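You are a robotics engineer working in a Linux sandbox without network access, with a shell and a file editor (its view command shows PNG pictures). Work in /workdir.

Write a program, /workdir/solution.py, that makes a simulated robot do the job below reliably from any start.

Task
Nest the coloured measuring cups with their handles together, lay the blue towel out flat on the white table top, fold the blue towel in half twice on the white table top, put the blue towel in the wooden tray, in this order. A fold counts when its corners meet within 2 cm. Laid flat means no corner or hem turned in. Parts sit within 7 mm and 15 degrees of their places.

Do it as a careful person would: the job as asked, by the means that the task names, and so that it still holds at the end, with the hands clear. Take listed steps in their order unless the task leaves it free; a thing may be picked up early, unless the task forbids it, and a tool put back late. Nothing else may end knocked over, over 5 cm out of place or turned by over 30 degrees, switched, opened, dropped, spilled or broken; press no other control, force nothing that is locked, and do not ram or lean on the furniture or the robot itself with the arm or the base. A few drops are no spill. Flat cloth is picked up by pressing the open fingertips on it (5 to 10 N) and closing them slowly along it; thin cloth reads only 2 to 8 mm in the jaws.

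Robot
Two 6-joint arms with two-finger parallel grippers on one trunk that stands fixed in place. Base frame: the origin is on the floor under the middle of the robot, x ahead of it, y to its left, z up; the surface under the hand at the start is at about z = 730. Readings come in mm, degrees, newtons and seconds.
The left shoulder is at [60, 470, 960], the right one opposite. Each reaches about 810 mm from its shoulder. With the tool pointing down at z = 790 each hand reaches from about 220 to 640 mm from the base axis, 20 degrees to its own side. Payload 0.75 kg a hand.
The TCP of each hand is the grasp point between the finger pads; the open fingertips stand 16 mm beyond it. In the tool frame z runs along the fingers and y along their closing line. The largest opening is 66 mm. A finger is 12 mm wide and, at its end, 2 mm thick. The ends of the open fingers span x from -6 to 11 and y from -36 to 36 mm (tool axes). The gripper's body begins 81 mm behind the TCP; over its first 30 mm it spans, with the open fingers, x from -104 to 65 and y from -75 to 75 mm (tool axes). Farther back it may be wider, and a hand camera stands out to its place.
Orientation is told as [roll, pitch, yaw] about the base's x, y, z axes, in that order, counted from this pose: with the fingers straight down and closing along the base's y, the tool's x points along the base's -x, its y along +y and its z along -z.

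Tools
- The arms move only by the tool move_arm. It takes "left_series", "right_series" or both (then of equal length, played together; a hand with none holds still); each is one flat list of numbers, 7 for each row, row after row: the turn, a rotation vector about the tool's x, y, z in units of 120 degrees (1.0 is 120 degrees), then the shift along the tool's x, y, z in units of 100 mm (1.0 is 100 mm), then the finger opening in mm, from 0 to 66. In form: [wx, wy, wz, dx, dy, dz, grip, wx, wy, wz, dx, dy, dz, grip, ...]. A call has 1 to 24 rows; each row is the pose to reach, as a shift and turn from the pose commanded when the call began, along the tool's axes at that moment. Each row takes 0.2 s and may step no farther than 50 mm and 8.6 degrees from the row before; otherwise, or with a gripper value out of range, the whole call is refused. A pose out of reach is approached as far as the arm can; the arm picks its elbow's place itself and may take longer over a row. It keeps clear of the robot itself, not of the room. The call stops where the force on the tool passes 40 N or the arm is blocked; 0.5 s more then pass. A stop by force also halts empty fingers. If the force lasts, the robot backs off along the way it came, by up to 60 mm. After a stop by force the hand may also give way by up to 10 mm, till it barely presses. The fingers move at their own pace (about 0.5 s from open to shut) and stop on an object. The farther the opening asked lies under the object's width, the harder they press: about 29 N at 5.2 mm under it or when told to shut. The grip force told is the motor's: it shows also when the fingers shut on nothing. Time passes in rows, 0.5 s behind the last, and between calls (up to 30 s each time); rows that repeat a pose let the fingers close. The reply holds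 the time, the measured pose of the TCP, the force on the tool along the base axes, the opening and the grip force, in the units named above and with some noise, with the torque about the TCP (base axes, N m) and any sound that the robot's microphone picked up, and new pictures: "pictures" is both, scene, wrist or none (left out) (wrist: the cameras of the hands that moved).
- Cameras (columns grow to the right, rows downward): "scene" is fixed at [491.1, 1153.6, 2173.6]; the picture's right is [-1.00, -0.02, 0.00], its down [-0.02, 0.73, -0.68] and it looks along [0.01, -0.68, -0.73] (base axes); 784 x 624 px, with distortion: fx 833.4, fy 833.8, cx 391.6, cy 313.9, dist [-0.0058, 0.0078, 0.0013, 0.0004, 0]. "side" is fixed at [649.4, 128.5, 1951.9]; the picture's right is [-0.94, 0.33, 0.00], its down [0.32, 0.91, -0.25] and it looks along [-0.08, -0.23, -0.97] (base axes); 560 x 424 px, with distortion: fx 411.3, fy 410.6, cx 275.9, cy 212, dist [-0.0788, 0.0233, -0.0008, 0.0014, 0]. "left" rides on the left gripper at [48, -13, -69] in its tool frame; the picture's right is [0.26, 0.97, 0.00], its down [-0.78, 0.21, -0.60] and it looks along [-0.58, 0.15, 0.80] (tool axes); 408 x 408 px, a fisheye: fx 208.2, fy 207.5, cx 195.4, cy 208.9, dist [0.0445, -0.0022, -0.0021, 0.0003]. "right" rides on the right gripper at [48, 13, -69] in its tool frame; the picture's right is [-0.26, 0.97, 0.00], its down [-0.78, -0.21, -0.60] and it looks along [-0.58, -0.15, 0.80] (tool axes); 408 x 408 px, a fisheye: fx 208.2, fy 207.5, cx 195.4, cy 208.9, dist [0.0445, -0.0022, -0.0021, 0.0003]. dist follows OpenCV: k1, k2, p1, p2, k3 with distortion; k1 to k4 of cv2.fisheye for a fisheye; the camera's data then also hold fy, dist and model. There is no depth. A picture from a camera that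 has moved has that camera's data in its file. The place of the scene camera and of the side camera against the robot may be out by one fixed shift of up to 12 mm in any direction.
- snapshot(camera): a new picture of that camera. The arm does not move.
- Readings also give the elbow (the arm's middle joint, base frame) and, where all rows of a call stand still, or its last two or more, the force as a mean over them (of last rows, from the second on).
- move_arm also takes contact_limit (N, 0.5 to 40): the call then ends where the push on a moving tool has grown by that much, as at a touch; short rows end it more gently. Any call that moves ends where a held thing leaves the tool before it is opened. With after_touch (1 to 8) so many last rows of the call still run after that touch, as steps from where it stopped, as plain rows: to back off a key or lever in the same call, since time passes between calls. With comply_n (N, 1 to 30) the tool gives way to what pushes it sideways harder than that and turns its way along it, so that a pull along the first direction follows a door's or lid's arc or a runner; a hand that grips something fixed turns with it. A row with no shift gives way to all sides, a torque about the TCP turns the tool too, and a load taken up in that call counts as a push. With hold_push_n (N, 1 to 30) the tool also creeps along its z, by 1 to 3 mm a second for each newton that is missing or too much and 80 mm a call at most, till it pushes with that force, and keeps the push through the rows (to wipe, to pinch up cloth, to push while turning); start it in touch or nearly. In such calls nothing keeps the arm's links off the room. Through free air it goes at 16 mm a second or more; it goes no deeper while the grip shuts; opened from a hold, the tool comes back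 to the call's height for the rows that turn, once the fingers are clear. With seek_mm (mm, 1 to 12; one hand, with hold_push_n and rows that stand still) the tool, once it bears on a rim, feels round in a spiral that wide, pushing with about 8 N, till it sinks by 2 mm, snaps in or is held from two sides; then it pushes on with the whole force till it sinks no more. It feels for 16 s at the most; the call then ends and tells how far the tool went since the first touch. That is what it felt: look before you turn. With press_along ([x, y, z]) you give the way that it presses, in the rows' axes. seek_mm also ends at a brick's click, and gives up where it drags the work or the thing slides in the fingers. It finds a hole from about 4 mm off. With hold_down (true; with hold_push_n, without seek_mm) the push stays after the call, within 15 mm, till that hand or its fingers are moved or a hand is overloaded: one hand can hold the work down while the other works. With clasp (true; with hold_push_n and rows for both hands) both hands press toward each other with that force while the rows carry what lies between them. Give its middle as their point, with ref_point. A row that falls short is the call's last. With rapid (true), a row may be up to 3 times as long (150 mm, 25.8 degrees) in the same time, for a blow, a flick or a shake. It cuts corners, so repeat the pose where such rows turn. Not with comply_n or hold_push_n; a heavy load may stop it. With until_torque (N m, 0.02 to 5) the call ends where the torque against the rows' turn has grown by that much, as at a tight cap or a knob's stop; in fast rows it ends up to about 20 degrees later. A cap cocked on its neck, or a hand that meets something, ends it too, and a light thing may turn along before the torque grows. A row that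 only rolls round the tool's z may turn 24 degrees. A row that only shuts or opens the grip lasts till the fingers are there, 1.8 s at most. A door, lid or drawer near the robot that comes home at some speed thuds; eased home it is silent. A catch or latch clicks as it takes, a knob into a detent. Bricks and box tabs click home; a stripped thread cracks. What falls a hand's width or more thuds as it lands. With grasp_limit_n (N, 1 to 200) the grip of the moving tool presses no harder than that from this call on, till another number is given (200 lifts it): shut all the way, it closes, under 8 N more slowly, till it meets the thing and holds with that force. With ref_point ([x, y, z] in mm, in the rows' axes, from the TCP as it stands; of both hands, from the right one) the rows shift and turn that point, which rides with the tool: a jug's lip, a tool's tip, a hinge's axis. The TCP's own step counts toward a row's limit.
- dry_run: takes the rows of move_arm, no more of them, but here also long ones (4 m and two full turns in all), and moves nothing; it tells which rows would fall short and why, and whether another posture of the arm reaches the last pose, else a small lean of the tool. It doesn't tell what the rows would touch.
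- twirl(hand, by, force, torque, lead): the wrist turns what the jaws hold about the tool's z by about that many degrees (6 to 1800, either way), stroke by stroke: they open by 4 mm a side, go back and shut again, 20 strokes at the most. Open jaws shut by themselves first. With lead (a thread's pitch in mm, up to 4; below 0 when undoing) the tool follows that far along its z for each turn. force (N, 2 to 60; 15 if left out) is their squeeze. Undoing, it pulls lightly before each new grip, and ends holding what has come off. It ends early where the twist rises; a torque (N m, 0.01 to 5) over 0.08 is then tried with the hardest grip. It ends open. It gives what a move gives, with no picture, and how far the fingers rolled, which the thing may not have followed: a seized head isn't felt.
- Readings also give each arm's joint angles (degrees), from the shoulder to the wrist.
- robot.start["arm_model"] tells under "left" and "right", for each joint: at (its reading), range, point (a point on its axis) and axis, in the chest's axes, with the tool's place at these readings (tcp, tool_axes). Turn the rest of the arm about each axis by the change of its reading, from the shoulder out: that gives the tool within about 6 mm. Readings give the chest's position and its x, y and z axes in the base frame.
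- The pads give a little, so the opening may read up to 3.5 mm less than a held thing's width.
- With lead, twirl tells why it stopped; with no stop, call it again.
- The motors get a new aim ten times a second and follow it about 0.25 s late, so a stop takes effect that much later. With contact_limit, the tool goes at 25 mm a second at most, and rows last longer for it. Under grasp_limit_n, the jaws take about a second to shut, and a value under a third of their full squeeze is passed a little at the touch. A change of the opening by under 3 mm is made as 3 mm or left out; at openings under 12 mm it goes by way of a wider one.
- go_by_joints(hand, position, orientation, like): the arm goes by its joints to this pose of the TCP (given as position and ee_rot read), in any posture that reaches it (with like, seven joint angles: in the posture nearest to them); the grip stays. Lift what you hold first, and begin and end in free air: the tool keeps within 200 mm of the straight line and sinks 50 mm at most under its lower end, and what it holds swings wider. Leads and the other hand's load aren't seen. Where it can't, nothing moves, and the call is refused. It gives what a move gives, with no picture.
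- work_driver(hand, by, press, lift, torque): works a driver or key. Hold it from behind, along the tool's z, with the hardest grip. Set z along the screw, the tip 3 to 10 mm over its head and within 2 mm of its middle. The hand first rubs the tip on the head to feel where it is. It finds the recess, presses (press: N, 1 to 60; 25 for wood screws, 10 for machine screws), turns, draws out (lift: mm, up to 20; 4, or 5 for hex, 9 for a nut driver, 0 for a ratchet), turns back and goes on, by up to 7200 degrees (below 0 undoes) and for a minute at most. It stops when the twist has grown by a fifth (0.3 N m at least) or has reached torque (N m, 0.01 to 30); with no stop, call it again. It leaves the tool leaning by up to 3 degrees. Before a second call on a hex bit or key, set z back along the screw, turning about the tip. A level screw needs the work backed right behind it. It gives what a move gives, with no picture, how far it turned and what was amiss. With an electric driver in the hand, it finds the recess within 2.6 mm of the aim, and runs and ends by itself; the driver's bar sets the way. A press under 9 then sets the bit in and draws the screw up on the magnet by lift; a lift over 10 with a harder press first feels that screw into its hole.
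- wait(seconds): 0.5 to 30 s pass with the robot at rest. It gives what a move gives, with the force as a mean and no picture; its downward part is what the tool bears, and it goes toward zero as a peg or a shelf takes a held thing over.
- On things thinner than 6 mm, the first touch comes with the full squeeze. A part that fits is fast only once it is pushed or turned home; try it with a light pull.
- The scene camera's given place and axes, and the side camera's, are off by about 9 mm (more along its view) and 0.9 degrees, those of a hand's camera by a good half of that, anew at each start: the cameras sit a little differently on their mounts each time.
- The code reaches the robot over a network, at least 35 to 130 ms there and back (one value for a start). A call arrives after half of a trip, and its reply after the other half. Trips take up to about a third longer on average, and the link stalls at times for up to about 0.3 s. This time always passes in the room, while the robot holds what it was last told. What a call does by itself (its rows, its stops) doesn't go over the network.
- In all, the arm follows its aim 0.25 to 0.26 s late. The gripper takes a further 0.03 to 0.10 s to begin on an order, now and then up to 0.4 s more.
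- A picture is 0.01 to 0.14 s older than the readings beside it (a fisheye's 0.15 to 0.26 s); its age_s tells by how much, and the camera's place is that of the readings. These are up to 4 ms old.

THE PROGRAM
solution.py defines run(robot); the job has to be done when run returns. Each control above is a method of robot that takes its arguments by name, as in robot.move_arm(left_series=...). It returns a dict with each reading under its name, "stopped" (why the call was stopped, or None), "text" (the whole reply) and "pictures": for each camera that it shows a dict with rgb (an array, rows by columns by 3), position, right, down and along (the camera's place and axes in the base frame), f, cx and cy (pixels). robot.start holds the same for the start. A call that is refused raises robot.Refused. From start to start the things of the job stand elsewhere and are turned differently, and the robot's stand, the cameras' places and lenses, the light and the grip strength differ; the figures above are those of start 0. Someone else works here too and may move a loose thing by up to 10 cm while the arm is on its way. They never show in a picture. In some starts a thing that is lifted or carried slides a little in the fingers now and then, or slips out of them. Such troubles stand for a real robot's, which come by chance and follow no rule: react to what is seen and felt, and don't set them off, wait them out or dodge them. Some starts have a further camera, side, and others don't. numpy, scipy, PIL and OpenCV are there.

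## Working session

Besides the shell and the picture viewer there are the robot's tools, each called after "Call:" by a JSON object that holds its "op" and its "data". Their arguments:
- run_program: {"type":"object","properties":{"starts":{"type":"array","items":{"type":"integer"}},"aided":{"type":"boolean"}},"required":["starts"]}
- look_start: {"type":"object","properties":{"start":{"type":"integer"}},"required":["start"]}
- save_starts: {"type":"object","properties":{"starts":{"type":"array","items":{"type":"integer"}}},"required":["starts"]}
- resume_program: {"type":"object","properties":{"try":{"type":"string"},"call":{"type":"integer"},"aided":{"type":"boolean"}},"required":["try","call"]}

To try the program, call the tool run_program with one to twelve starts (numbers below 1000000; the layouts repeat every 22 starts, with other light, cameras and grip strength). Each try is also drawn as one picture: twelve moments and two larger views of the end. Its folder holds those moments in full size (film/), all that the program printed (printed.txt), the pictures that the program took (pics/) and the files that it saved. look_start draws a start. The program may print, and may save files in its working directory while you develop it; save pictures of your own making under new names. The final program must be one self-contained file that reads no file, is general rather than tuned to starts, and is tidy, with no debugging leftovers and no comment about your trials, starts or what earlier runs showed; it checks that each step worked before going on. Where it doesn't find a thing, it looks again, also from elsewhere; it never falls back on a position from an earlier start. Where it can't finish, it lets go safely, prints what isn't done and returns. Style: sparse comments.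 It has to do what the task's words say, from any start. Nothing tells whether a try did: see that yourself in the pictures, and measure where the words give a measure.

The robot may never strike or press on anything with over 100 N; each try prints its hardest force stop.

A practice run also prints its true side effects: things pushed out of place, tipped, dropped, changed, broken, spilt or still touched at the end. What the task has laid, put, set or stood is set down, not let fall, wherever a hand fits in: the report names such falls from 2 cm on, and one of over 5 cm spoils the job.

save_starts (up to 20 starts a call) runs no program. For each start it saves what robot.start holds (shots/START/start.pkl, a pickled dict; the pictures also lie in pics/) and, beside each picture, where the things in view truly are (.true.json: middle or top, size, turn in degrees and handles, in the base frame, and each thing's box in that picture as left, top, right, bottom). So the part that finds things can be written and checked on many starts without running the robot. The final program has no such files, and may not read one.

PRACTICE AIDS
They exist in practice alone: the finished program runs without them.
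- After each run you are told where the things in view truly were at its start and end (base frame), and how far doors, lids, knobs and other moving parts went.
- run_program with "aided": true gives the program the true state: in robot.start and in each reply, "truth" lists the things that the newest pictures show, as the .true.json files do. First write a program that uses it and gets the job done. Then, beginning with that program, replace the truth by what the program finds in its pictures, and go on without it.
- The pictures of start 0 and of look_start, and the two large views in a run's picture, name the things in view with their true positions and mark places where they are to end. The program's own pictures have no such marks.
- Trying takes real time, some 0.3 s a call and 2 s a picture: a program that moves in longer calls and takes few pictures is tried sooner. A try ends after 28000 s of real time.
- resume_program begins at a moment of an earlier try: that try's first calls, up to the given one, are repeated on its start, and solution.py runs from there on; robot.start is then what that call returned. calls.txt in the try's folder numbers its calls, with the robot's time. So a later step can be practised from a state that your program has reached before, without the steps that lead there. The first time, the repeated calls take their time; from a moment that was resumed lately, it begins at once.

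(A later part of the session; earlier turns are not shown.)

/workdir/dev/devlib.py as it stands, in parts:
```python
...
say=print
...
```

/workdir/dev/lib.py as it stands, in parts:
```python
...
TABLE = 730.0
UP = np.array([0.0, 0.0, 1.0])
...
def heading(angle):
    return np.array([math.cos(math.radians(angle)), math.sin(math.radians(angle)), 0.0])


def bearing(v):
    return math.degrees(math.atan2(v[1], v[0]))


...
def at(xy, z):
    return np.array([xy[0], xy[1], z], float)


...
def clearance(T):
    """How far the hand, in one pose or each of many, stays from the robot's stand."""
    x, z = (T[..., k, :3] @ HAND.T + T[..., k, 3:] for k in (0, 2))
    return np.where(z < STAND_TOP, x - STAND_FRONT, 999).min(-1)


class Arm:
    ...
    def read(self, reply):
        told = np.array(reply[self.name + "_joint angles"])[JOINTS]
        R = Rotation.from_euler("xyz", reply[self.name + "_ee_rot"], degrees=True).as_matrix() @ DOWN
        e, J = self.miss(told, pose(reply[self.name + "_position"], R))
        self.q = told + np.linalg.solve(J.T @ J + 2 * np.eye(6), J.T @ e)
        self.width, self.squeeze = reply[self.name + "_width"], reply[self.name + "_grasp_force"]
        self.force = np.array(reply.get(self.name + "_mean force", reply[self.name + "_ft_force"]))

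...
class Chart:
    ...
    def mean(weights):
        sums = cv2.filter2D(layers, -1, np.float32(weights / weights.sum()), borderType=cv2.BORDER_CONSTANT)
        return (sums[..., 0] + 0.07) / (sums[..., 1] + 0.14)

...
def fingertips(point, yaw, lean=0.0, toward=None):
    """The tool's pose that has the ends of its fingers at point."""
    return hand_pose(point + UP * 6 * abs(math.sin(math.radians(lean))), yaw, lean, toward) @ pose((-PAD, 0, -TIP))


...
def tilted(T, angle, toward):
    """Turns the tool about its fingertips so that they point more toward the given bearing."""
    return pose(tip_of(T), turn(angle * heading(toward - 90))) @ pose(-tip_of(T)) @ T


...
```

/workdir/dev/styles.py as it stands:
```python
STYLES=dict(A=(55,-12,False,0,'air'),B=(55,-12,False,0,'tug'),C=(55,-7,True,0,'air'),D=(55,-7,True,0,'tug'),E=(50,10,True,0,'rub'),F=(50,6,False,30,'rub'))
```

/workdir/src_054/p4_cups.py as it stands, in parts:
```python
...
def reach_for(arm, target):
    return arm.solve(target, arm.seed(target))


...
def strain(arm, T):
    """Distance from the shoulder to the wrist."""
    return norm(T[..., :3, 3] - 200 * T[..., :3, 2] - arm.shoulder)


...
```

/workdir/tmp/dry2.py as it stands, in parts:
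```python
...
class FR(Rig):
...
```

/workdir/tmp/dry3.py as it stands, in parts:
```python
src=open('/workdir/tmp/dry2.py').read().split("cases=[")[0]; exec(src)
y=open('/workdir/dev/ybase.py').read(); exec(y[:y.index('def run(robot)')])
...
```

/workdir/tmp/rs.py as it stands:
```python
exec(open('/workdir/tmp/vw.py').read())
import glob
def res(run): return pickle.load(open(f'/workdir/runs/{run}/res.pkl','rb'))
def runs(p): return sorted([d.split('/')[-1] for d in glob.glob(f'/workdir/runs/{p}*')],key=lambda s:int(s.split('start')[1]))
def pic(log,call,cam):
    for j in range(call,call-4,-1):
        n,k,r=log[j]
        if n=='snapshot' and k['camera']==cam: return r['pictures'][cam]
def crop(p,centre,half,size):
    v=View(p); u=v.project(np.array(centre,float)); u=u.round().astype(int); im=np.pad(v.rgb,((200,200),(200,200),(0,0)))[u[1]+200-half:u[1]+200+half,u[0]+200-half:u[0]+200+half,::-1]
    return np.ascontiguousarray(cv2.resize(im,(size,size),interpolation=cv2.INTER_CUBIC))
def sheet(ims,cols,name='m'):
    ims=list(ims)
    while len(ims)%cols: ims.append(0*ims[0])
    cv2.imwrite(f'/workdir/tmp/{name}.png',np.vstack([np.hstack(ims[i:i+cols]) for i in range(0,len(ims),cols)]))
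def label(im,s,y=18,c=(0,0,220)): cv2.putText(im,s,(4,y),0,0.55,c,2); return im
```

View /workdir/tmp/m.png

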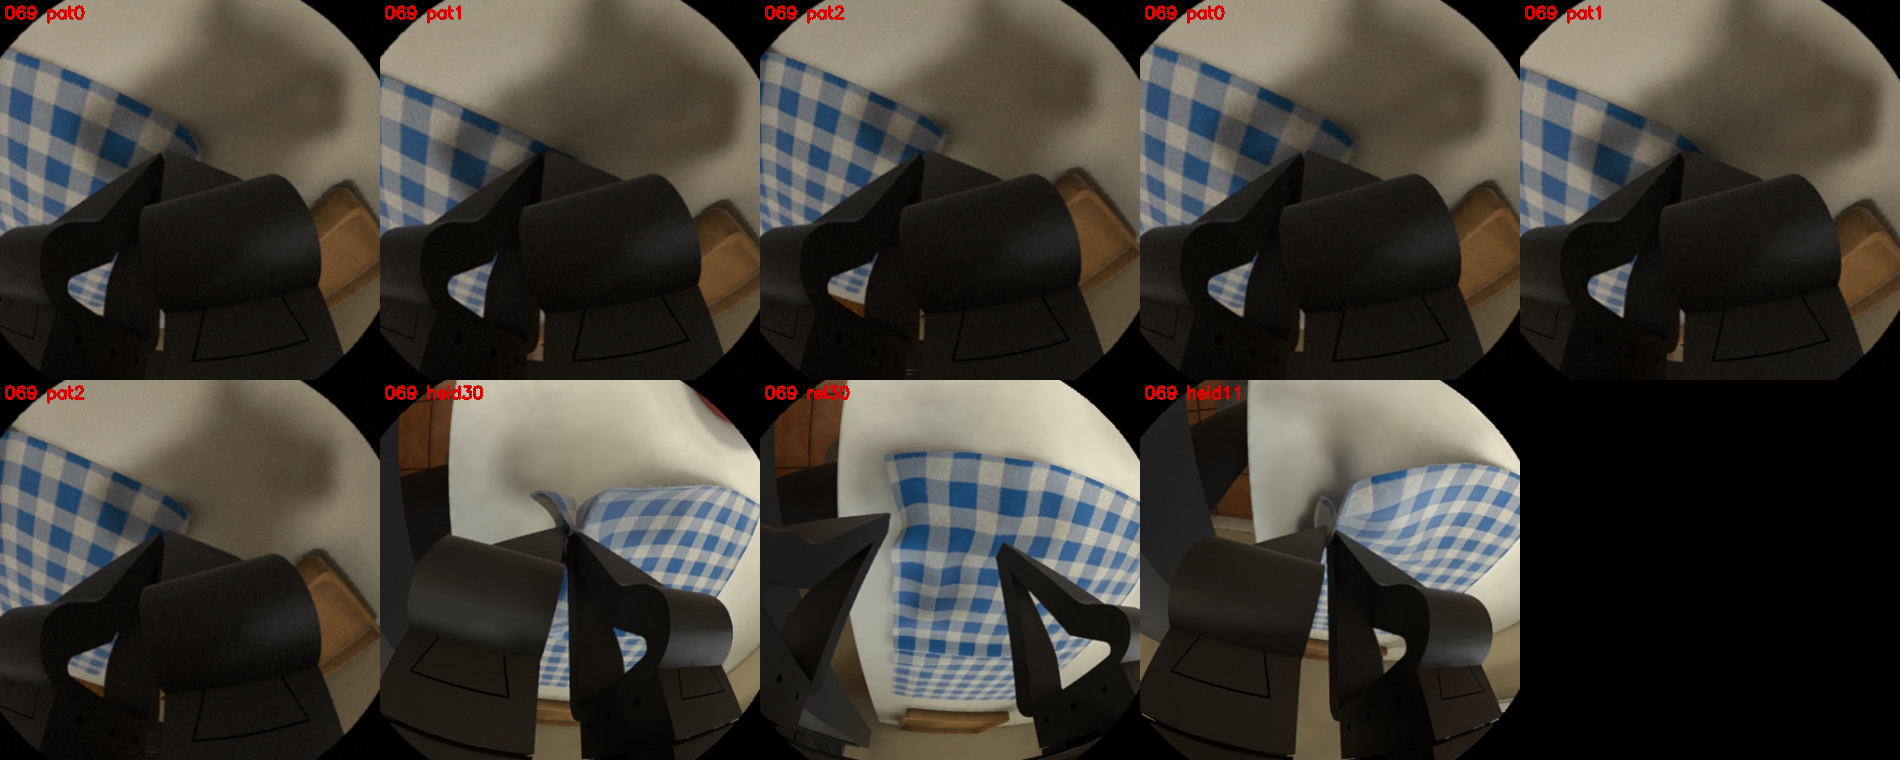

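```bash
cd /workdir && grep -n "def strain" -A8 src/p4_cups.py; grep -n "def reach_for" -A14 src/p4_cups.py; grep -n "def park" -A14 src/p4_cups.py; cat > tmp/k2.py <<'E'
src=open('/workdir/tmp/dry2.py').read().split("cases=[")[0]; exec(src)
rig=FR(); L,R=rig.arms
def ed(pin,inward,o,high,most,lean=0):
    o=max(o,high+2); roll=min(most,math.degrees(math.asin(high/o))); between=-math.cos(math.radians(roll))*heading(inward)+math.sin(math.radians(roll))*UP
    return tilted(fingertips(pin+between*o/2,inward-90,lean),roll,inward)
def info(a,T):
    q=reach_for(a,T); return (round(strain(a,T)),None if q is None else round(q[4]),round(clearance(T)))
for B in (0,-15,-30,-45):
  D,N=heading(B),heading(B+90)
  for c in ((330,-40),(350,-40),(350,-10),(370,-10),(370,20),(390,10),(390,-30)):
    c=at(c,TABLE); l=lambda x,h,r:tilted(fingertips(c+x*D-33*N+UP*h,B-90),r,B); r=lambda x,h:tilted(fingertips(c+x*D-198*N+UP*h,B),15,B+90)
    need=lambda x,h:next((k for k in range(0,70,2) if strain(L,l(x,h,k))<562),99)
    _p(B,c[:2],'L roll needed hang/laid',need(-50,300),need(170,137),'closed',info(L,l(35,7,35)),'off',info(L,l(-5,70,35)),'R',info(R,r(22,7)),info(R,r(-50,300)),round(strain(R,r(170,137))),'crease',[info(R,ed(c+108*D-106*N,B+180,o,6,20))[0] for o in(52,14)])
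E
python3 tmp/k2.py
```

```text
34:def strain(arm, T):
35-    """Distance from the shoulder to the wrist."""
36-    return norm(T[..., :3, 3] - 200 * T[..., :3, 2] - arm.shoulder)
37-
38-
39-class Pinch:
40-    """A way to hold a cup by its wall: where on the rim, with the cup on which side, and how much the hand leans."""
41-
42-    def __init__(self, cup, azimuth, side, lean):
17:def reach_for(arm, target):
18-    return arm.solve(target, arm.seed(target))
19-
20-
21-def go(rig, arm, target):
22-    q = arm.solve(target)
23-    if q is None or np.abs(q - arm.goal).max() > 60:
24-        q = reach_for(arm, target)
25-    if q is None:
26-        raise Trouble(f"the {arm.name} hand cannot reach {target[:3, 3].round()}")
27-    rig.travel({arm: q})
28-
29-
30-def park(rig, *arms):
31-    rig.travel({arm: reach_for(arm, hand_pose(*PARK[arm.name])) for arm in arms})
30:def park(rig, *arms):
31-    rig.travel({arm: reach_for(arm, hand_pose(*PARK[arm.name])) for arm in arms})
32-
33-
34-def strain(arm, T):
35-    """Distance from the shoulder to the wrist."""
36-    return norm(T[..., :3, 3] - 200 * T[..., :3, 2] - arm.shoulder)
37-
38-
39-class Pinch:
40-    """A way to hold a cup by its wall: where on the rim, with the cup on which side, and how much the hand leans."""
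41-
42-    def __init__(self, cup, azimuth, side, lean):
43-        self.lean, self.spot = lean, (azimuth, side)
44-        self.handle_hidden = abs(side * (azimuth - 180) + 70)
0 [330. -40.] L roll needed hang/laid 99 99 closed (577, 59, 54) off (564, 63, 22) R (344, 26, 100) (397, 75, 999) 490 crease [539, 563]
0 [350. -40.] L roll needed hang/laid 99 99 closed (584, 59, 74) off (569, 63, 42) R (361, 28, 120) (408, 75, 999) 508 crease [555, 579]
0 [350. -10.] L roll needed hang/laid 50 99 closed (556, 52, 74) off (541, 57, 42) R (377, 29, 120) (422, 74, 999) 519 crease [573, 597]
0 [370. -10.] L roll needed hang/laid 52 99 closed (563, 53, 94) off (547, 57, 62) R (393, 31, 140) (434, 75, 999) 537 crease [589, 613]
0 [370.  20.] L roll needed hang/laid 36 68 closed (536, 47, 94) off (519, 52, 62) R (410, 32, 140) (449, 75, 999) 549 crease [608, 631]
0 [390.  10.] L roll needed hang/laid 44 99 closed (553, 49, 114) off (535, 54, 82) R (421, 35, 160) (456, 76, 999) 563 crease [617, 641]
0 [390. -30.] L roll needed hang/laid 99 99 closed (590, None, 114) off (573, 61, 82) R (401, 33, 160) (438, 76, 999) 548 crease [593, 618]
-15 [330. -40.] L roll needed hang/laid 38 99 closed (552, 45, 48) off (529, 48, 17) R (290, 15, 37) (375, 71, 999) 413 crease [491, 510]
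-15 [350. -40.] L roll needed hang/laid 38 99 closed (559, 45, 68) off (535, 48, 37) R (306, 17, 57) (384, 71, 999) 431 crease [507, 527]
-15 [350. -10.] L roll needed hang/laid 28 99 closed (531, 40, 68) off (506, 44, 37) R (325, 18, 57) (401, 70, 999) 442 crease [525, 544]
-15 [370. -10.] L roll needed hang/laid 30 99 closed (539, 40, 88) off (513, 43, 57) R (340, 20, 77) (410, 70, 999) 459 crease [541, 560]
-15 [370.  20.] L roll needed hang/laid 20 58 closed (512, 35, 88) off (485, 39, 57) R (359, 21, 77) (427, 70, 999) 471 crease [559, 577]
-15 [390.  10.] L roll needed hang/laid 26 99 closed (529, 37, 108) off (502, 40, 77) R (368, 23, 97) (431, 71, 999) 485 crease [569, 588]
-15 [390. -30.] L roll needed hang/laid 38 99 closed (565, 44, 108) off (539, 46, 77) R (345, 22, 97) (409, 71, 999) 471 crease [546, 566]
-30 [330. -40.] L roll needed hang/laid 24 99 closed (529, 32, 34) off (497, 35, 12) R (258, 5, -19) (377, 69, 999) 338 crease [441, 454]
-30 [350. -40.] L roll needed hang/laid 26 99 closed (536, 32, 54) off (504, 34, 32) R (271, 7, 1) (383, 69, 999) 355 crease [458, 471]
-30 [350. -10.] L roll needed hang/laid 18 64 closed (508, 28, 54) off (475, 30, 32) R (294, 9, 1) (402, 69, 999) 367 crease [475, 488]
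-30 [370. -10.] L roll needed hang/laid 20 99 closed (516, 28, 74) off (482, 30, 52) R (307, 11, 21) (408, 69, 999) 384 crease [491, 504]
-30 [370.  20.] L roll needed hang/laid 12 54 closed (490, 23, 74) off (455, 26, 52) R (330, 14, 21) (428, 69, 999) 397 crease [510, 521]
-30 [390.  10.] L roll needed hang/laid 16 64 closed (507, 25, 94) off (472, 27, 72) R (335, 15, 41) (429, 69, 999) 410 crease [519, 532]
-30 [390. -30.] L roll needed hang/laid 26 99 closed (543, 31, 94) off (509, 33, 72) R (307, 12, 41) (403, 69, 999) 394 crease [496, 511]
-45 [330. -40.] L roll needed hang/laid 16 68 closed (509, 21, 13) off (471, 23, 7) R (258, 7, -63) (401, 71, 999) 274 crease [394, 399]
-45 [350. -40.] L roll needed hang/laid 18 99 closed (517, 21, 33) off (478, 22, 27) R (267, 7, -43) (405, 71, 999) 289 crease [410, 416]
-45 [350. -10.] L roll needed hang/laid 12 58 closed (489, 16, 33) off (450, 18, 27) R (293, 10, -43) (426, 71, 999) 304 crease [429, 433]
-45 [370. -10.] L roll needed hang/laid 14 62 closed (498, 17, 53) off (458, 18, 47) R (303, 11, -23) (430, 71, 999) 320 crease [444, 449]
-45 [370.  20.] L roll needed hang/laid 6 50 closed (471, 12, 53) off (431, 15, 47) R (329, 14, -23) (453, 72, 999) 335 crease [463, 467]
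-45 [390.  10.] L roll needed hang/laid 12 58 closed (490, 14, 73) off (449, 16, 67) R (330, 14, -3) (450, 71, 999) 345 crease [472, 477]
-45 [390. -30.] L roll needed hang/laid 20 99 closed (525, 21, 73) off (485, 21, 67) R (296, 10, -3) (421, 70, 999) 327 crease [449, 455]
```

```bash
cd /workdir && cat > tmp/a9.py <<'E'
exec(open('/workdir/tmp/rs.py').read())
for r in runs('055'):
    for e in res(r):
        if e['label']=='closeups': say(r[-2:],'true',e['flaw'],'far',np.round(e['far']),'near',np.round(e['flaws']))
for r in runs('055'):
    R=res(r); last=None
    for e in R:
        if e['label']=='fold1': b=e['box']; say(r[-2:],'flat middle',b.mean(0)[:2].round(),'ang',round(bearing(b[1]-b[0])+90),'near end',((b[0]+b[1])/2)[:2].round(),end=' ')
        if e['label']=='crease' and last=='fold1': say('leans',e['leans'],'shifts',e['shifts'].round(1),end=' ')
        if e['label']=='folded' and e['folds']==1 and last=='scan' and e['share']<0.6 and e['share']>0.4 and e['truth']:
            c=np.array(e['truth']['own_corners']); say('half',np.round(e['flaws']),(c[0]-c[1]).round(),(c[2]-c[3]).round()); break
        last=e['label']
    else: say()
E
python3 tmp/a9.py; grep -n "CELL =" src/*.py; python3 tmp/dry2.py 2>&1 | grep '=='
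```

```text
65 true [ 0  8  1 16] far [7. 4.] near [7. 5.]
65 true [1 9 3 8] far [11.  6.] near [8. 5.]
66 true [3 0 4 0] far [15. 17.] near [8. 5.]
66 true [6 1 2 5] far [8. 3.] near [7. 3.]
67 true [1 6 1 4] far [8. 2.] near [8. 4.]
68 true [1 4 5 2] far [6. 2.] near [7. 1.]
68 true [ 1  1 30  9] far [11. 12.] near [10. 11.]
70 true [53  3  6 12] far [19.  4.] near [20.  4.]
70 true [ 8  8  1 14] far [12. 11.] near [17.  9.]
71 true [ 1 11  2  8] far [10.  7.] near [15.  5.]
71 true [1 6 1 6] far [10.  4.] near [8. 2.]
72 true [0 4 6 8] far [8. 5.] near [9. 4.]
73 true [0 3 4 1] far [7. 4.] near [10.  6.]
74 true [6 1 1 4] far [8. 3.] near [8. 2.]
75 true [1 6 4 1] far [8. 3.] near [7. 3.]
64 flat middle [410. -75.] ang -5 near end [270. -65.] leans [21 24] shifts [-2.4 -2.3] half [5. 5.] [0. 1. 2.] [-6. -5.  0.]
65 flat middle [401. -68.] ang -4 near end [259. -59.] leans [21 24] shifts [2.  0.6] half [13. 10.] [-3.  9. -1.] [ 17. -30.   0.]
66 flat middle [409. -78.] ang -6 near end [266. -65.] leans [20 22] shifts [ 0.3 -0.3] half [6. 8.] [1. 2. 1.] [-6. -7. -2.]
67 flat middle [415. -63.] ang -1 near end [272. -63.] leans [27 30] shifts [ 2.5 -0.1] half [8. 7.] [-1. 11.  0.] [-5. -6.  5.]
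68 flat middle [407. -74.] ang -5 near end [265. -66.] leans [21 24] shifts [ 0.4 -1.6] half [5. 3.] [ 16. -26.   0.] [-2.  7. -5.]

70 flat middle [409. -69.] ang -5 near end [267. -58.] leans [23 26] shifts [3.3 0.7] half [8. 8.] [-3. 11.  0.] [ 11. -30.   0.]
71 flat middle [405. -77.] ang -5 near end [262. -65.] leans [20 22] shifts [ 1.2 -1. ] half [10.  9.] [-3.  6.  0.] [ 4. -3.  1.]
72 flat middle [412. -76.] ang -7 near end [270. -63.] leans [21 24] shifts [1.  0.7] half [13.  7.] [-1.  7. -1.] [ 15. -31.   0.]
73 flat middle [403. -73.] ang -6 near end [260. -60.] leans [20 22] shifts [-0.3 -2.9] half [6. 5.] [ 2. -7.  1.] [ -7.  10. -13.]
74 flat middle [404. -68.] ang -4 near end [261. -57.] leans [21 24] shifts [-0.7 -0.6] half [6. 4.] [ 2. -1.  1.] [ 0. -1. -2.]
75 flat middle [403. -70.] ang -4 near end [260. -61.] leans [21 24] shifts [0.5 0.8] 75 flat middle [403. -70.] ang -4 near end [260. -61.] leans [21 24] shifts [0.9 0.4] 75 flat middle [403. -70.] ang -4 near end [260. -61.] leans [21 24] shifts [1.1 0.7] 75 flat middle [403. -70.] ang -4 near end [260. -61.] leans [21 24] shifts [0.6 0.4] 75 flat middle [403. -70.] ang -4 near end [260. -61.] leans [21 24] shifts [0.9 0.6] 75 flat middle [403. -70.] ang -4 near end [260. -61.] leans [21 24] shifts [0.9 0.5] 75 flat middle [403. -70.] ang -4 near end [259. -61.] leans [21 24] shifts [0.3 0.3] 75 flat middle [403. -70.] ang -4 near end [260. -61.] leans [21 24] shifts [1.1 0.7] 75 flat middle [403. -70.] ang -4 near end [260. -61.] leans [21 24] shifts [0.6 0.7] 75 flat middle [403. -70.] ang -4 near end [260. -61.] leans [21 24] shifts [0.8 0.8] 75 flat middle [403. -70.] ang -4 near end [260. -61.] leans [21 24] shifts [0.7 0.6] 75 flat middle [403. -70.] ang -4 near end [259. -61.] leans [21 24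] shifts [0.9 0.7] 75 flat middle [403. -70.] ang -4 near end [260. -61.] leans [21 24] shifts [0.8 0.7] 75 flat middle [403. -70.] ang -4 near end [260. -61.] leans [21 24] shifts [0.6 0.7] 75 flat middle [403. -70.] ang -4 near end [259. -61.] leans [21 24] shifts [0.7 0.5] 75 flat middle [403. -70.] ang -4 near end [260. -61.] leans [21 24] shifts [1.  0.5] 75 flat middle [403. -70.] ang -4 near end [260. -61.] leans [21 24] shifts [0.7 0.9] 75 flat middle [403. -70.] ang -4 near end [260. -61.] leans [21 24] shifts [0.5 0.5] 75 flat middle [403. -70.] ang -4 near end [260. -61.] leans [21 24] shifts [0.9 0.5] 75 flat middle [403. -70.] ang -4 near end [260. -61.] leans [21 24] shifts [0.5 0.5] 75 flat middle [403. -70.] ang -4 near end [260. -61.] leans [21 24] shifts [0.7 0.7] 75 flat middle [403. -70.] ang -4 near end [259. -61.] leans [21 24] shifts [0.8 0.6] 75 flat middle [403. -70.] ang -4 near end [260. -61.] leans [21 24] shifts [0.8 0.8] 75 flat middle [403. -70.] ang -4 near end [260. -61.] leans [21 24] shifts [0.9 0.5] 75 flat middle [403. -70.] ang -4 near end [260. -61.] leans [21 24] shifts [0.5 0.6] 75 flat middle [403. -70.] ang -4 near end [259. -61.] leans [21 24] shifts [0.8 0.6] 75 flat middle [402. -70.] ang -4 near end [259. -61.] leans [21 24] shifts [0.7 0.4] 75 flat middle [403. -70.] ang -4 near end [260. -61.] leans [21 24] shifts [0.7 0.6] 75 flat middle [403. -70.] ang -4 near end [260. -61.] leans [21 24] shifts [1.3 0.6] 75 flat middle [403. -70.] ang -4 near end [260. -61.] leans [21 24] shifts [0.4 0.8] 75 flat middle [403. -70.] ang -4 near end [260. -61.] leans [21 24] shifts [0.7 0.5] 75 flat middle [403. -70.] ang -4 near end [260. -61.] leans [21 24] shifts [0.3 0.3] 75 flat middle [403. -70.] ang -4 near end [260. -61.] leans [21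 24] shifts [0.6 0.5] 75 flat middle [403. -70.] ang -4 near end [260. -61.] leans [21 24] shifts [1.1 0.6] 75 flat middle [403. -70.] ang -4 near end [260. -61.] leans [21 24] shifts [0.4 0.6] 75 flat middle [403. -70.] ang -4 near end [260. -61.] leans [21 24] shifts [0.5 0.6] 75 flat middle [403. -70.] ang -4 near end [260. -61.] leans [21 24] shifts [1.1 0.5] 75 flat middle [403. -70.] ang -4 near end [259. -61.] leans [21 24] shifts [1.  0.7] 
src/p3_sight.py:11:CELL = 2.0
== 255 (420, 240) (555, -499, -3) mid -98.0 site (array([440., -75., 730.]), 0)
== 205 (410, 280) (493, -441, 8) mid -55.0 site (array([430., -65., 730.]), 0)
== 255 (410, 180) (458, -545, 1) mid -130.0 site (array([ 440., -110.,  730.]), -4)
== 255 (520, 180) (458, -545, 1) mid -130.0 site (array([ 460., -115.,  730.]), -12)
== 155 (450, 230) (431, -489, 11) mid -89.0 site (array([420., -75., 730.]), -4)
== 205 (410, 280) (369, -520, 5) mid -87.0 site (array([420., -75., 730.]), -4)
== 205 (410, 280) (484, -560, -6) mid -90.0 site (array([420., -75., 730.]), -4)
```

```bash
cd /workdir && cat src/p4_cups.py
```

```text
# ---------------------------------------------------------------- nesting the cups

PARK = {"left": ((300, 330, 1000), -30), "right": ((300, -330, 1000), 30)}
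SURVEY = {"left": [((270, 290, 900), -35, 8), ((400, 260, 930), -60, 0), ((520, 240, 930), -140, -8),
                   ((420, 130, 960), 0, -12), ((460, 80, 905), 70, 0), ((340, 40, 920), 15, 18)],
          "right": [((270, -250, 930), 55, 15), ((450, -100, 925), 125, 0), ((470, 20, 935), 60, 25),
                    ((380, -40, 960), 50, -5), ((280, 10, 905), 0, 0), ((370, -10, 905), 150, 10)]}
BITE = 10.0
PAD = 2.5
AJAR = 22.0
FLOOR = 4.0
DROP = 10.0
ASKEW, ASIDE = 9.0, 5.3


def reach_for(arm, target):
    return arm.solve(target, arm.seed(target))


def go(rig, arm, target):
    q = arm.solve(target)
    if q is None or np.abs(q - arm.goal).max() > 60:
        q = reach_for(arm, target)
    if q is None:
        raise Trouble(f"the {arm.name} hand cannot reach {target[:3, 3].round()}")
    rig.travel({arm: q})


def park(rig, *arms):
    rig.travel({arm: reach_for(arm, hand_pose(*PARK[arm.name])) for arm in arms})


def strain(arm, T):
    """Distance from the shoulder to the wrist."""
    return norm(T[..., :3, 3] - 200 * T[..., :3, 2] - arm.shoulder)


class Pinch:
    """A way to hold a cup by its wall: where on the rim, with the cup on which side, and how much the hand leans."""

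    def __init__(self, cup, azimuth, side, lean):
        self.lean, self.spot = lean, (azimuth, side)
        self.handle_hidden = abs(side * (azimuth - 180) + 70)
        wall = heading(azimuth) * (cup.radius - WALL / 2) + UP * (cup.height - BITE)
        self.hand = hand_pose(wall, azimuth + 90 * side, lean) @ pose((-PAD, 0, -TIP))
        self.outer_finger = heading(azimuth) * (cup.radius + 10)
        back, inward = -heading(azimuth + 90 * side), -heading(azimuth)
        self.peek = back * 5 + inward * cup.radius / 2 + UP * 100
        self.aside = back * 15 + inward * (cup.radius + 42) + UP * 80

    def over(self, T):
        return T @ shifted(self.hand, self.peek)

    def beside(self, T):
        return T @ shifted(self.hand, self.aside)


class Nesting:
    def __init__(self, rig):
        self.rig = rig
        self.cups = [Cup(*kind) for kind in CUP_KINDS]
        self.bare = self.site = self.moving = self.astray = self.lookout = None
        self.settled = False
        self.pinches, self.tried, self.failed, self.rejected = {}, None, [], []
        for cup in self.cups:
            pinches = [Pinch(cup, azimuth, side, lean) for azimuth in range(60, 301, 15) for side in (-1, 1)
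                       for lean in (0, 12, -12, 22, 30, 37, 43)]
            still = np.eye(4)
            self.pinches[cup] = pinches, np.array([[p.over(still), p.hand, p.beside(still), p.hand] for p in pinches])

    def survey(self):
        rig, views = self.rig, []
        for arm in rig.arms:
            rig.jump(arm, reach_for(arm, hand_pose(*PARK[arm.name])))
        for arm in rig.arms[::-1]:
            for place in SURVEY[arm.name]:
                go(rig, arm, hand_pose(*place))
                views += rig.look(arm)
            park(rig, arm)
            seat_camera(arm, views[-len(SURVEY[arm.name]):])
        calibrate(rig, self.cups, views)
        self.bare = bare_table(views, self.cups)

    def room_around(self, points, without, reserved=True):
        """Distance of the points from all cups but the given one, and from the place reserved for the nest."""
        taken = [cup.footprint() for cup in self.cups if cup is not without and cup.pose is not None]
        if reserved and self.site is not None and without is not self.cups[0]:
            taken.append(self.cups[0].footprint(self.site))
        centres, radii = map(np.concatenate, zip(*taken))
        return (norm((np.asarray(points)[..., None, :] - centres)[..., :2]) - radii).min(-1)

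    def plan(self, arm, cup, source, target, nesting):
        """The easiest pinch with which the arm can take the cup from source to target, and its cost."""
        pinches, stations = self.pinches[cup]
        stations = np.concatenate([source @ stations[:, :2], target @ stations[:, 2:]], 1)
        strains = strain(arm, stations).max(1)
        fingers = np.array([pinch.outer_finger for pinch in pinches])
        room = self.room_around(carry(source, fingers), cup, reserved=False)
        if not nesting:
            room = np.minimum(room, self.room_around(carry(target, fingers), cup))
        costs = np.array([(abs(pinch.lean) + 0.07 * pinch.handle_hidden) * (1 if nesting else 0.3) for pinch in pinches])
        costs += 0.2 * (strains - 555).clip(0) + (25 - room).clip(0) + 0.002 * strains
        costs += [25 * self.failed.count((arm, cup, pinch.spot)) for pinch in pinches]
        possible = (strains < 587) & (room > 10) & (clearance(stations).min(1) > 0)
        for k in [k for k in costs.argsort() if possible[k]][:25]:
            qs = [reach_for(arm, T) for T in stations[k]]
            if all(q is not None and arm.room(q) > 2 and q[4] > 12 for q in qs):
                way = [arm.tool(q) @ inv(pinches[k].hand) for q in np.linspace(qs[0], qs[2], 10)[1:]]
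                if min(map(cup.nearest, way)) > min(STAND_FRONT + 8, cup.nearest(source)):
                    return costs[k], arm, pinches[k]
        return math.inf, arm, None

    def best_plan(self, cup, source, target, nesting):
        return min((self.plan(arm, cup, source, target, nesting) for arm in self.rig.arms), key=lambda plan: plan[0])

    def seat(self, cup):
        """Where the cup belongs in the next larger one."""
        outer = self.cups[self.cups.index(cup) - 1]
        twist = wrap(yaw_of(self.cups[0].pose) - yaw_of(outer.pose))
        return outer.pose @ pose(UP * FLOOR, turn(UP * twist))

    def way_station(self, cup, goal, nesting):
        """A free place for the cup from which it is easy to take on to goal, and the cost of going by it."""
        free = cv2.distanceTransform(self.bare, cv2.DIST_L2, 5) * CELL
        spots = GRID[::7, ::7][free[::7, ::7] > cup.radius + 10]
        spots = spots[self.room_around(spots, cup) > cup.radius + 12]
        reaches = np.array([norm((spots - arm.shoulder)[:, :2]) for arm in self.rig.arms])
        far = norm((cup.pose[:3, 3] - self.rig.left.shoulder)[:2]) > 700
        order = reaches[0].clip(500) + far * reaches[1].clip(620) + 0.05 * norm(spots - cup.pose[:3, 3])
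        best = math.inf, None
        for count, spot in enumerate(spots[order.argsort()[:60]]):
            for yaw in range(0, 360, 45):
                T = standing(*spot[:2], yaw)
                points, radii = cup.footprint(T)
                if (self.room_around(points, cup) - radii).min() > 12 and on_grid(free, points).min() > 6:
                    cost = self.best_plan(cup, cup.pose, T, False)[0]
                    if cost < best[0]:
                        cost += self.best_plan(cup, T, goal, nesting)[0]
                        best = (cost, T) if cost < best[0] else best
            if best[0] < 12 + count:
                break
        return best

    def in_the_way(self, site):
        """The cups that stand where the largest one would."""
        points, radii = self.cups[0].footprint(site)
        return [cup for cup in self.cups[1:] if (norm((points[:, None] - cup.footprint()[0])[..., :2])
                                                 - radii[:, None] - cup.footprint()[1]).min() < 12]

    def choose_site(self):
        """A place for the nest by the table's left edge, out of the towel's way."""
        red, left = self.cups[0], self.rig.left
        free = cv2.distanceTransform(self.bare, cv2.DIST_L2, 5) * CELL
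        spots = GRID[::5, ::5][free[::5, ::5] > red.radius + 12]
        spots = spots[norm((spots - left.shoulder)[:, :2]) < 550]
        sites = [standing(*spot[:2], yaw) for spot in spots[spots[:, 1] > spots[:, 1].max() - 40]
                 for yaw in range(0, 181, 30)]
        sites = [site for site in sites if all(gap(site, other)[0] > 30 for other in self.rejected)]
        sites.sort(key=lambda site: 20 * len(self.in_the_way(site)) - site[1, 3] + 0.4 * abs(site[0, 3] - 410))
        for site in sites[:150]:
            parked = [(cup, cup.pose) for cup in self.in_the_way(site)]
            for cup, _ in parked:
                cup.pose = None
            cost = self.plan(left, red, red.pose, site, False)[0]
            for cup, T in parked:
                cup.pose = T
            if cost < math.inf:
                return site
        return None

    def stack(self):
        return [cup for cup in self.cups if cup.nested or cup is self.cups[0]]

    def see_nest(self, view):
        """Updates the poses of the nested cups; tells whether the innermost was seen."""
        *outer, top = self.stack()
        before = top.pose
        if not top.locate(view):
            return False
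        moved = gap(before, top.pose)[0] > 10
        for cup in outer:
            cup.pose = top.pose @ inv(before) @ cup.pose if moved else cup.pose
            cup.track(view, cup.pose)
        return True

    def search(self, seen, name):
        """Looks from the survey's places in turn until seen accepts a picture."""
        rig = self.rig
        for arm in rig.arms:
            arm.grip = OPEN
            park(rig, *rig.arms)
            for place in SURVEY[arm.name]:
                go(rig, arm, hand_pose(*place))
                if seen(rig.look(arm)[0]):
                    return
        raise Trouble(f"the {name} is not to be seen")

    def pick(self, arm, cup, pinch):
        """Takes the cup by its wall and lifts it."""
        rig = self.rig
        arm.grip = AJAR
        grasp = cup.pose @ pinch.hand
        rig.move(arm, shifted(grasp, UP * 60), shifted(grasp, UP * 42))
        self.moving = arm, cup, grasp
        rig.lower({arm: grasp}, [24, 13, 0], step=6.5)
        if (arm.tool() - grasp)[2, 3] > 5:
            raise Trouble(f"the fingers did not get round the {cup.name} cup's wall")
        print('  grasp', (arm.tool() - grasp)[:3, 3], arm.offset)  # DEBUG
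        rig.fingers([arm], 0, 7)
        if not arm.holds() or arm.width > 6:
            raise Trouble(f"missed the {cup.name} cup")
        rig.move(arm, shifted(grasp, UP * 15), shifted(grasp, UP * 75), step=20)

    def in_hand(self, arm, cup, view, held):
        """The cup's pose in the tool's frame."""
        T, agree = cup.fit(view, arm.tool() @ held, [2, 2, 2, 2, 2, 4], (16, 8, 4, 2.5, 2.5))
        d = inv(arm.tool()) @ T  # DEBUG
        print('  held', agree, d[:3, 3] - held[:3, 3], turn_of(d[:3, :3] @ held[:3, :3].T), arm.width)  # DEBUG
        if agree < 12 or not arm.holds():
            raise Trouble(f"the {cup.name} cup is not in the hand")
        return inv(arm.tool()) @ T

    def set_down(self, arm, cup, pinch, target):
        rig = self.rig
        go(rig, arm, pinch.beside(target))
        hand = target @ inv(self.in_hand(arm, cup, rig.look(arm)[0], inv(pinch.hand)))
        rig.move(arm, shifted(hand, UP * 70), shifted(hand, UP * 32), step=20)
        rig.lower({arm: hand}, [18, 8, 0.5], step=5)
        cup.pose, cup.shifted = target, True

    def insert(self, arm, cup, pinch):
        """Lowers the held cup into the innermost one and moves both onto the axis of the largest."""
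        rig, red, outer = self.rig, self.cups[0], self.stack()[-1]
        go(rig, arm, pinch.beside(self.seat(cup)))
        view = rig.look(arm)[0]
        held = self.in_hand(arm, cup, view, inv(pinch.hand))
        before = outer.pose
        if not self.see_nest(view):
            self.astray = outer
            raise Trouble("the nest is not in its place")
        print('  outer', outer.pose[:3, 3] - before[:3, 3], outer.pose[:3, 3] - red.pose[:3, 3], round(yaw_of(outer.pose)))  # DEBUG
        target = self.seat(cup)
        hand, rim = target @ inv(held), outer.height - FLOOR
        rig.move(arm, shifted(hand, UP * (rim + 38)), shifted(hand, UP * (rim + 29)), step=20)
        rig.lower({arm: hand}, [rim + 17, rim + 8, rim + 5, rim + 2, rim - 10])
        print('  in', arm.tool()[:3, 3] - hand[:3, 3] - UP * (rim - 10), arm.force)  # DEBUG
        if (arm.tool() - hand)[2, 3] > rim - 5:
            raise Trouble(f"the {cup.name} cup caught on the rim")
        aside = at((red.pose - target)[:2, 3].clip(-7, 7), 0)
        rig.move(arm, shifted(arm.wanted(), UP * (DROP + 16 - rim)), shifted(arm.wanted(), UP * (DROP + 10 - rim) + aside), step=6)
        print('  down', arm.tool()[:3, 3] - hand[:3, 3] - UP * DROP - aside, arm.force)  # DEBUG
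        cup.pose, cup.nested, cup.foot = shifted(target, aside), True, outer.foot + FLOOR

    def release(self, arm):
        rig = self.rig
        self.moving = None
        rig.fingers([arm], 14)
        rig.move(arm, shifted(arm.wanted(), UP * 25), step=10)
        arm.grip = OPEN

    def poise(self, arm, point, yaw):
        """Brings the fingertips down to point, closing across yaw; returns the tool's pose there, or None."""
        for lean in (0, 12, -12, 24, -24):
            for flip in (0, 180):
                T = fingertips(point, yaw + flip, lean)
                q = reach_for(arm, shifted(T, UP * 60))
                if q is not None and strain(arm, T) < 578 and arm.room(q) > 4 and q[4] > 12 and clearance(T) > 0:
                    self.rig.travel({arm: q})
                    self.rig.move(arm, shifted(T, UP * 40))
                    self.rig.lower({arm: T}, [24, 13, 0], step=6.5)
                    return T
        return None

    def adjust(self, askew=ASKEW, aside=ASIDE):
        """Nudges the cups if the innermost handle is off or they are not on one axis. Tells whether it did."""
        rig, arm, stack = self.rig, self.lookout[0], self.stack()
        red, cup = stack[0], stack[-1]
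        yaw, twist = yaw_of(red.pose), wrap(yaw_of(cup.pose) - yaw_of(red.pose))
        rim = at(cup.pose[:2, 3], cup.foot + cup.height - 6)
        outermost, innermost = (at((inner.pose - red.pose)[:2, 3], 0) for inner in (stack[1], cup))
        if abs(twist) > 22:
            arm.grip = 0
            bearings = yaw + np.sign(twist) * np.linspace(abs(twist) + 25, 22, 10)
            arc = [rim + (cup.radius + 35) * heading(angle) for angle in bearings]
            T = self.poise(arm, arc[0], bearings.mean())
            if T is not None:
                rig.move(arm, *[shifted(T, point - arc[0]) for point in arc], step=6)
        elif abs(twist) > askew:
            arm.grip = OPEN
            T = self.poise(arm, rim + (cup.radius + 38) * heading(yaw), yaw)
            if T is not None:
                rig.fingers([arm], 25, 5)
                rig.fingers([arm], 40)
        elif max(norm(outermost), norm(innermost)) > aside:
            # The innermost cup is pushed from within; once their play is used up, it takes the others along.
            off, carried = (outermost, stack[1:]) if norm(outermost) > aside - 1.5 else (innermost, [cup])
            play = sum(outer.radius - WALL - inner.radius for outer, inner in zip(carried, carried[1:]))
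            spare, free = min(2, play / 4), cup.radius - WALL - 4.5
            arm.grip = 0
            T = self.poise(arm, rim, bearing(off) + 90)
            if T is not None:
                ends = [spare - play - free, spare + free, 0] if play > 2 else [-play - free, 0]
                rig.move(arm, *[shifted(T, end * unit(off) - innermost) for end in ends], step=3)
        else:
            return False
        rig.move(arm, shifted(arm.wanted(), UP * 40), step=15)
        return T is not None

    def true_up(self, *tolerances):
        """Looks into the nest, and nudges its cups until they sit on one axis with their handles together."""
        (arm, pinch), top = self.lookout, self.stack()[-1]
        for retries in (3, 2, 1, 0):
            arm.grip = OPEN
            go(self.rig, arm, pinch.over(self.seat(top)))
            if not self.see_nest(self.rig.look(arm)[0]):
                self.astray = top
                raise Trouble(f"the {top.name} cup is not where it was put")
            print('  nest', round(wrap(yaw_of(top.pose) - yaw_of(self.cups[0].pose)), 1), [round(norm((cup.pose - self.cups[0].pose)[:2, 3]), 1) for cup in self.stack()[1:]], len(self.rig.robot.log) - 1)  # DEBUG
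            if not (retries and self.adjust(*tolerances)):
                return

    def transfer(self, cup, target=None):
        """Takes the cup to target, or into the nest. Tells whether it did; it does not if the cup has moved."""
        rig = self.rig
        _, arm, pinch = self.best_plan(cup, cup.pose, self.seat(cup) if target is None else target, target is None)
        if pinch is None:
            raise Trouble(f"there is no way to take the {cup.name} cup")
        self.tried = arm, cup, pinch.spot
        other = rig.left if arm is rig.right else rig.right
        if gap(other.wanted(), hand_pose(*PARK[other.name]))[0] > 20:
            park(rig, other)
        arm.grip = OPEN
        go(rig, arm, pinch.over(cup.pose))
        before = cup.pose
        if not cup.locate(rig.look(arm)[0]):
            self.astray = cup
            raise Trouble(f"the {cup.name} cup is not in its place")
        print(cup.name, arm.name, pinch.lean, cup.pose[:3, 3] - before[:3, 3], 'nest' if target is None else target[:2, 3])  # DEBUG
        if max(gap(before, cup.pose)) > 10:
            return False
        self.pick(arm, cup, pinch)
        if target is None:
            self.insert(arm, cup, pinch)
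        else:
            self.set_down(arm, cup, pinch, target)
        self.release(arm)
        if cup.nested:
            self.lookout = arm, pinch
            self.true_up()
            return True
        go(rig, arm, pinch.over(cup.pose))
        if not cup.locate(rig.look(arm)[0]):
            self.astray = cup
            raise Trouble(f"the {cup.name} cup is not where it was put")
        return True

    def advance(self):
        """Takes the next step."""
        red = self.cups[0]
        lost = self.astray or next((cup for cup in self.cups if cup.pose is None), None)
        self.astray = None
        if lost in self.stack()[1:]:
            self.search(self.see_nest, "nest")
            park(self.rig, *self.rig.arms)
            if self.adjust():
                self.true_up()
        elif lost:
            self.search(lambda view: lost.locate(view, 1000), lost.name + " cup")
        elif not self.settled:
            self.site = self.choose_site() if self.site is None else self.site
            blocking = [] if self.site is None else self.in_the_way(self.site)
            station = self.way_station(blocking[0], self.site, True)[1] if blocking else None
            if station is not None:
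                self.transfer(blocking[0], station)
            elif blocking:
                self.rejected.append(self.site)
                self.site = None
            elif self.site is None or self.transfer(red, self.site):
                self.settled, self.site = True, None
        else:
            cup = self.cups[len(self.stack())]
            direct = self.best_plan(cup, cup.pose, self.seat(cup), True)[0]
            limit = 60 if cup.shifted else 18
            cost, station = self.way_station(cup, self.seat(cup), True) if direct > limit else (math.inf, None)
            self.transfer(cup, station if cost < direct + 3 else None)

    def let_go(self):
        """Puts back a cup that is still in the hand, and lifts the hands clear."""
        rig = self.rig
        if self.moving:
            arm, cup, grasp = self.moving
            if arm.holds() and gap(arm.wanted(), grasp)[0] > 12:
                rig.move(arm, shifted(arm.wanted(), UP * max(0, (grasp - arm.wanted())[2, 3] + 95)), step=20)
                go(rig, arm, shifted(grasp, UP * 95))
                rig.move(arm, shifted(grasp, UP * 32), step=20)
                rig.lower({arm: grasp}, [18, 1], step=5)
            self.release(arm)
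        for arm in rig.arms:
            if arm.wanted()[2, 3] < TABLE + 130:
                rig.move(arm, shifted(arm.wanted(), UP * 60))

    def nest(self):
        for _ in range(40):
            if len(self.stack()) == len(self.cups) and not self.astray:
                return
            try:
                self.advance()
            except Trouble as trouble:
                print(trouble)
                self.failed.append(self.tried)
                self.let_go()
        raise Trouble("the cups are not nested")
```

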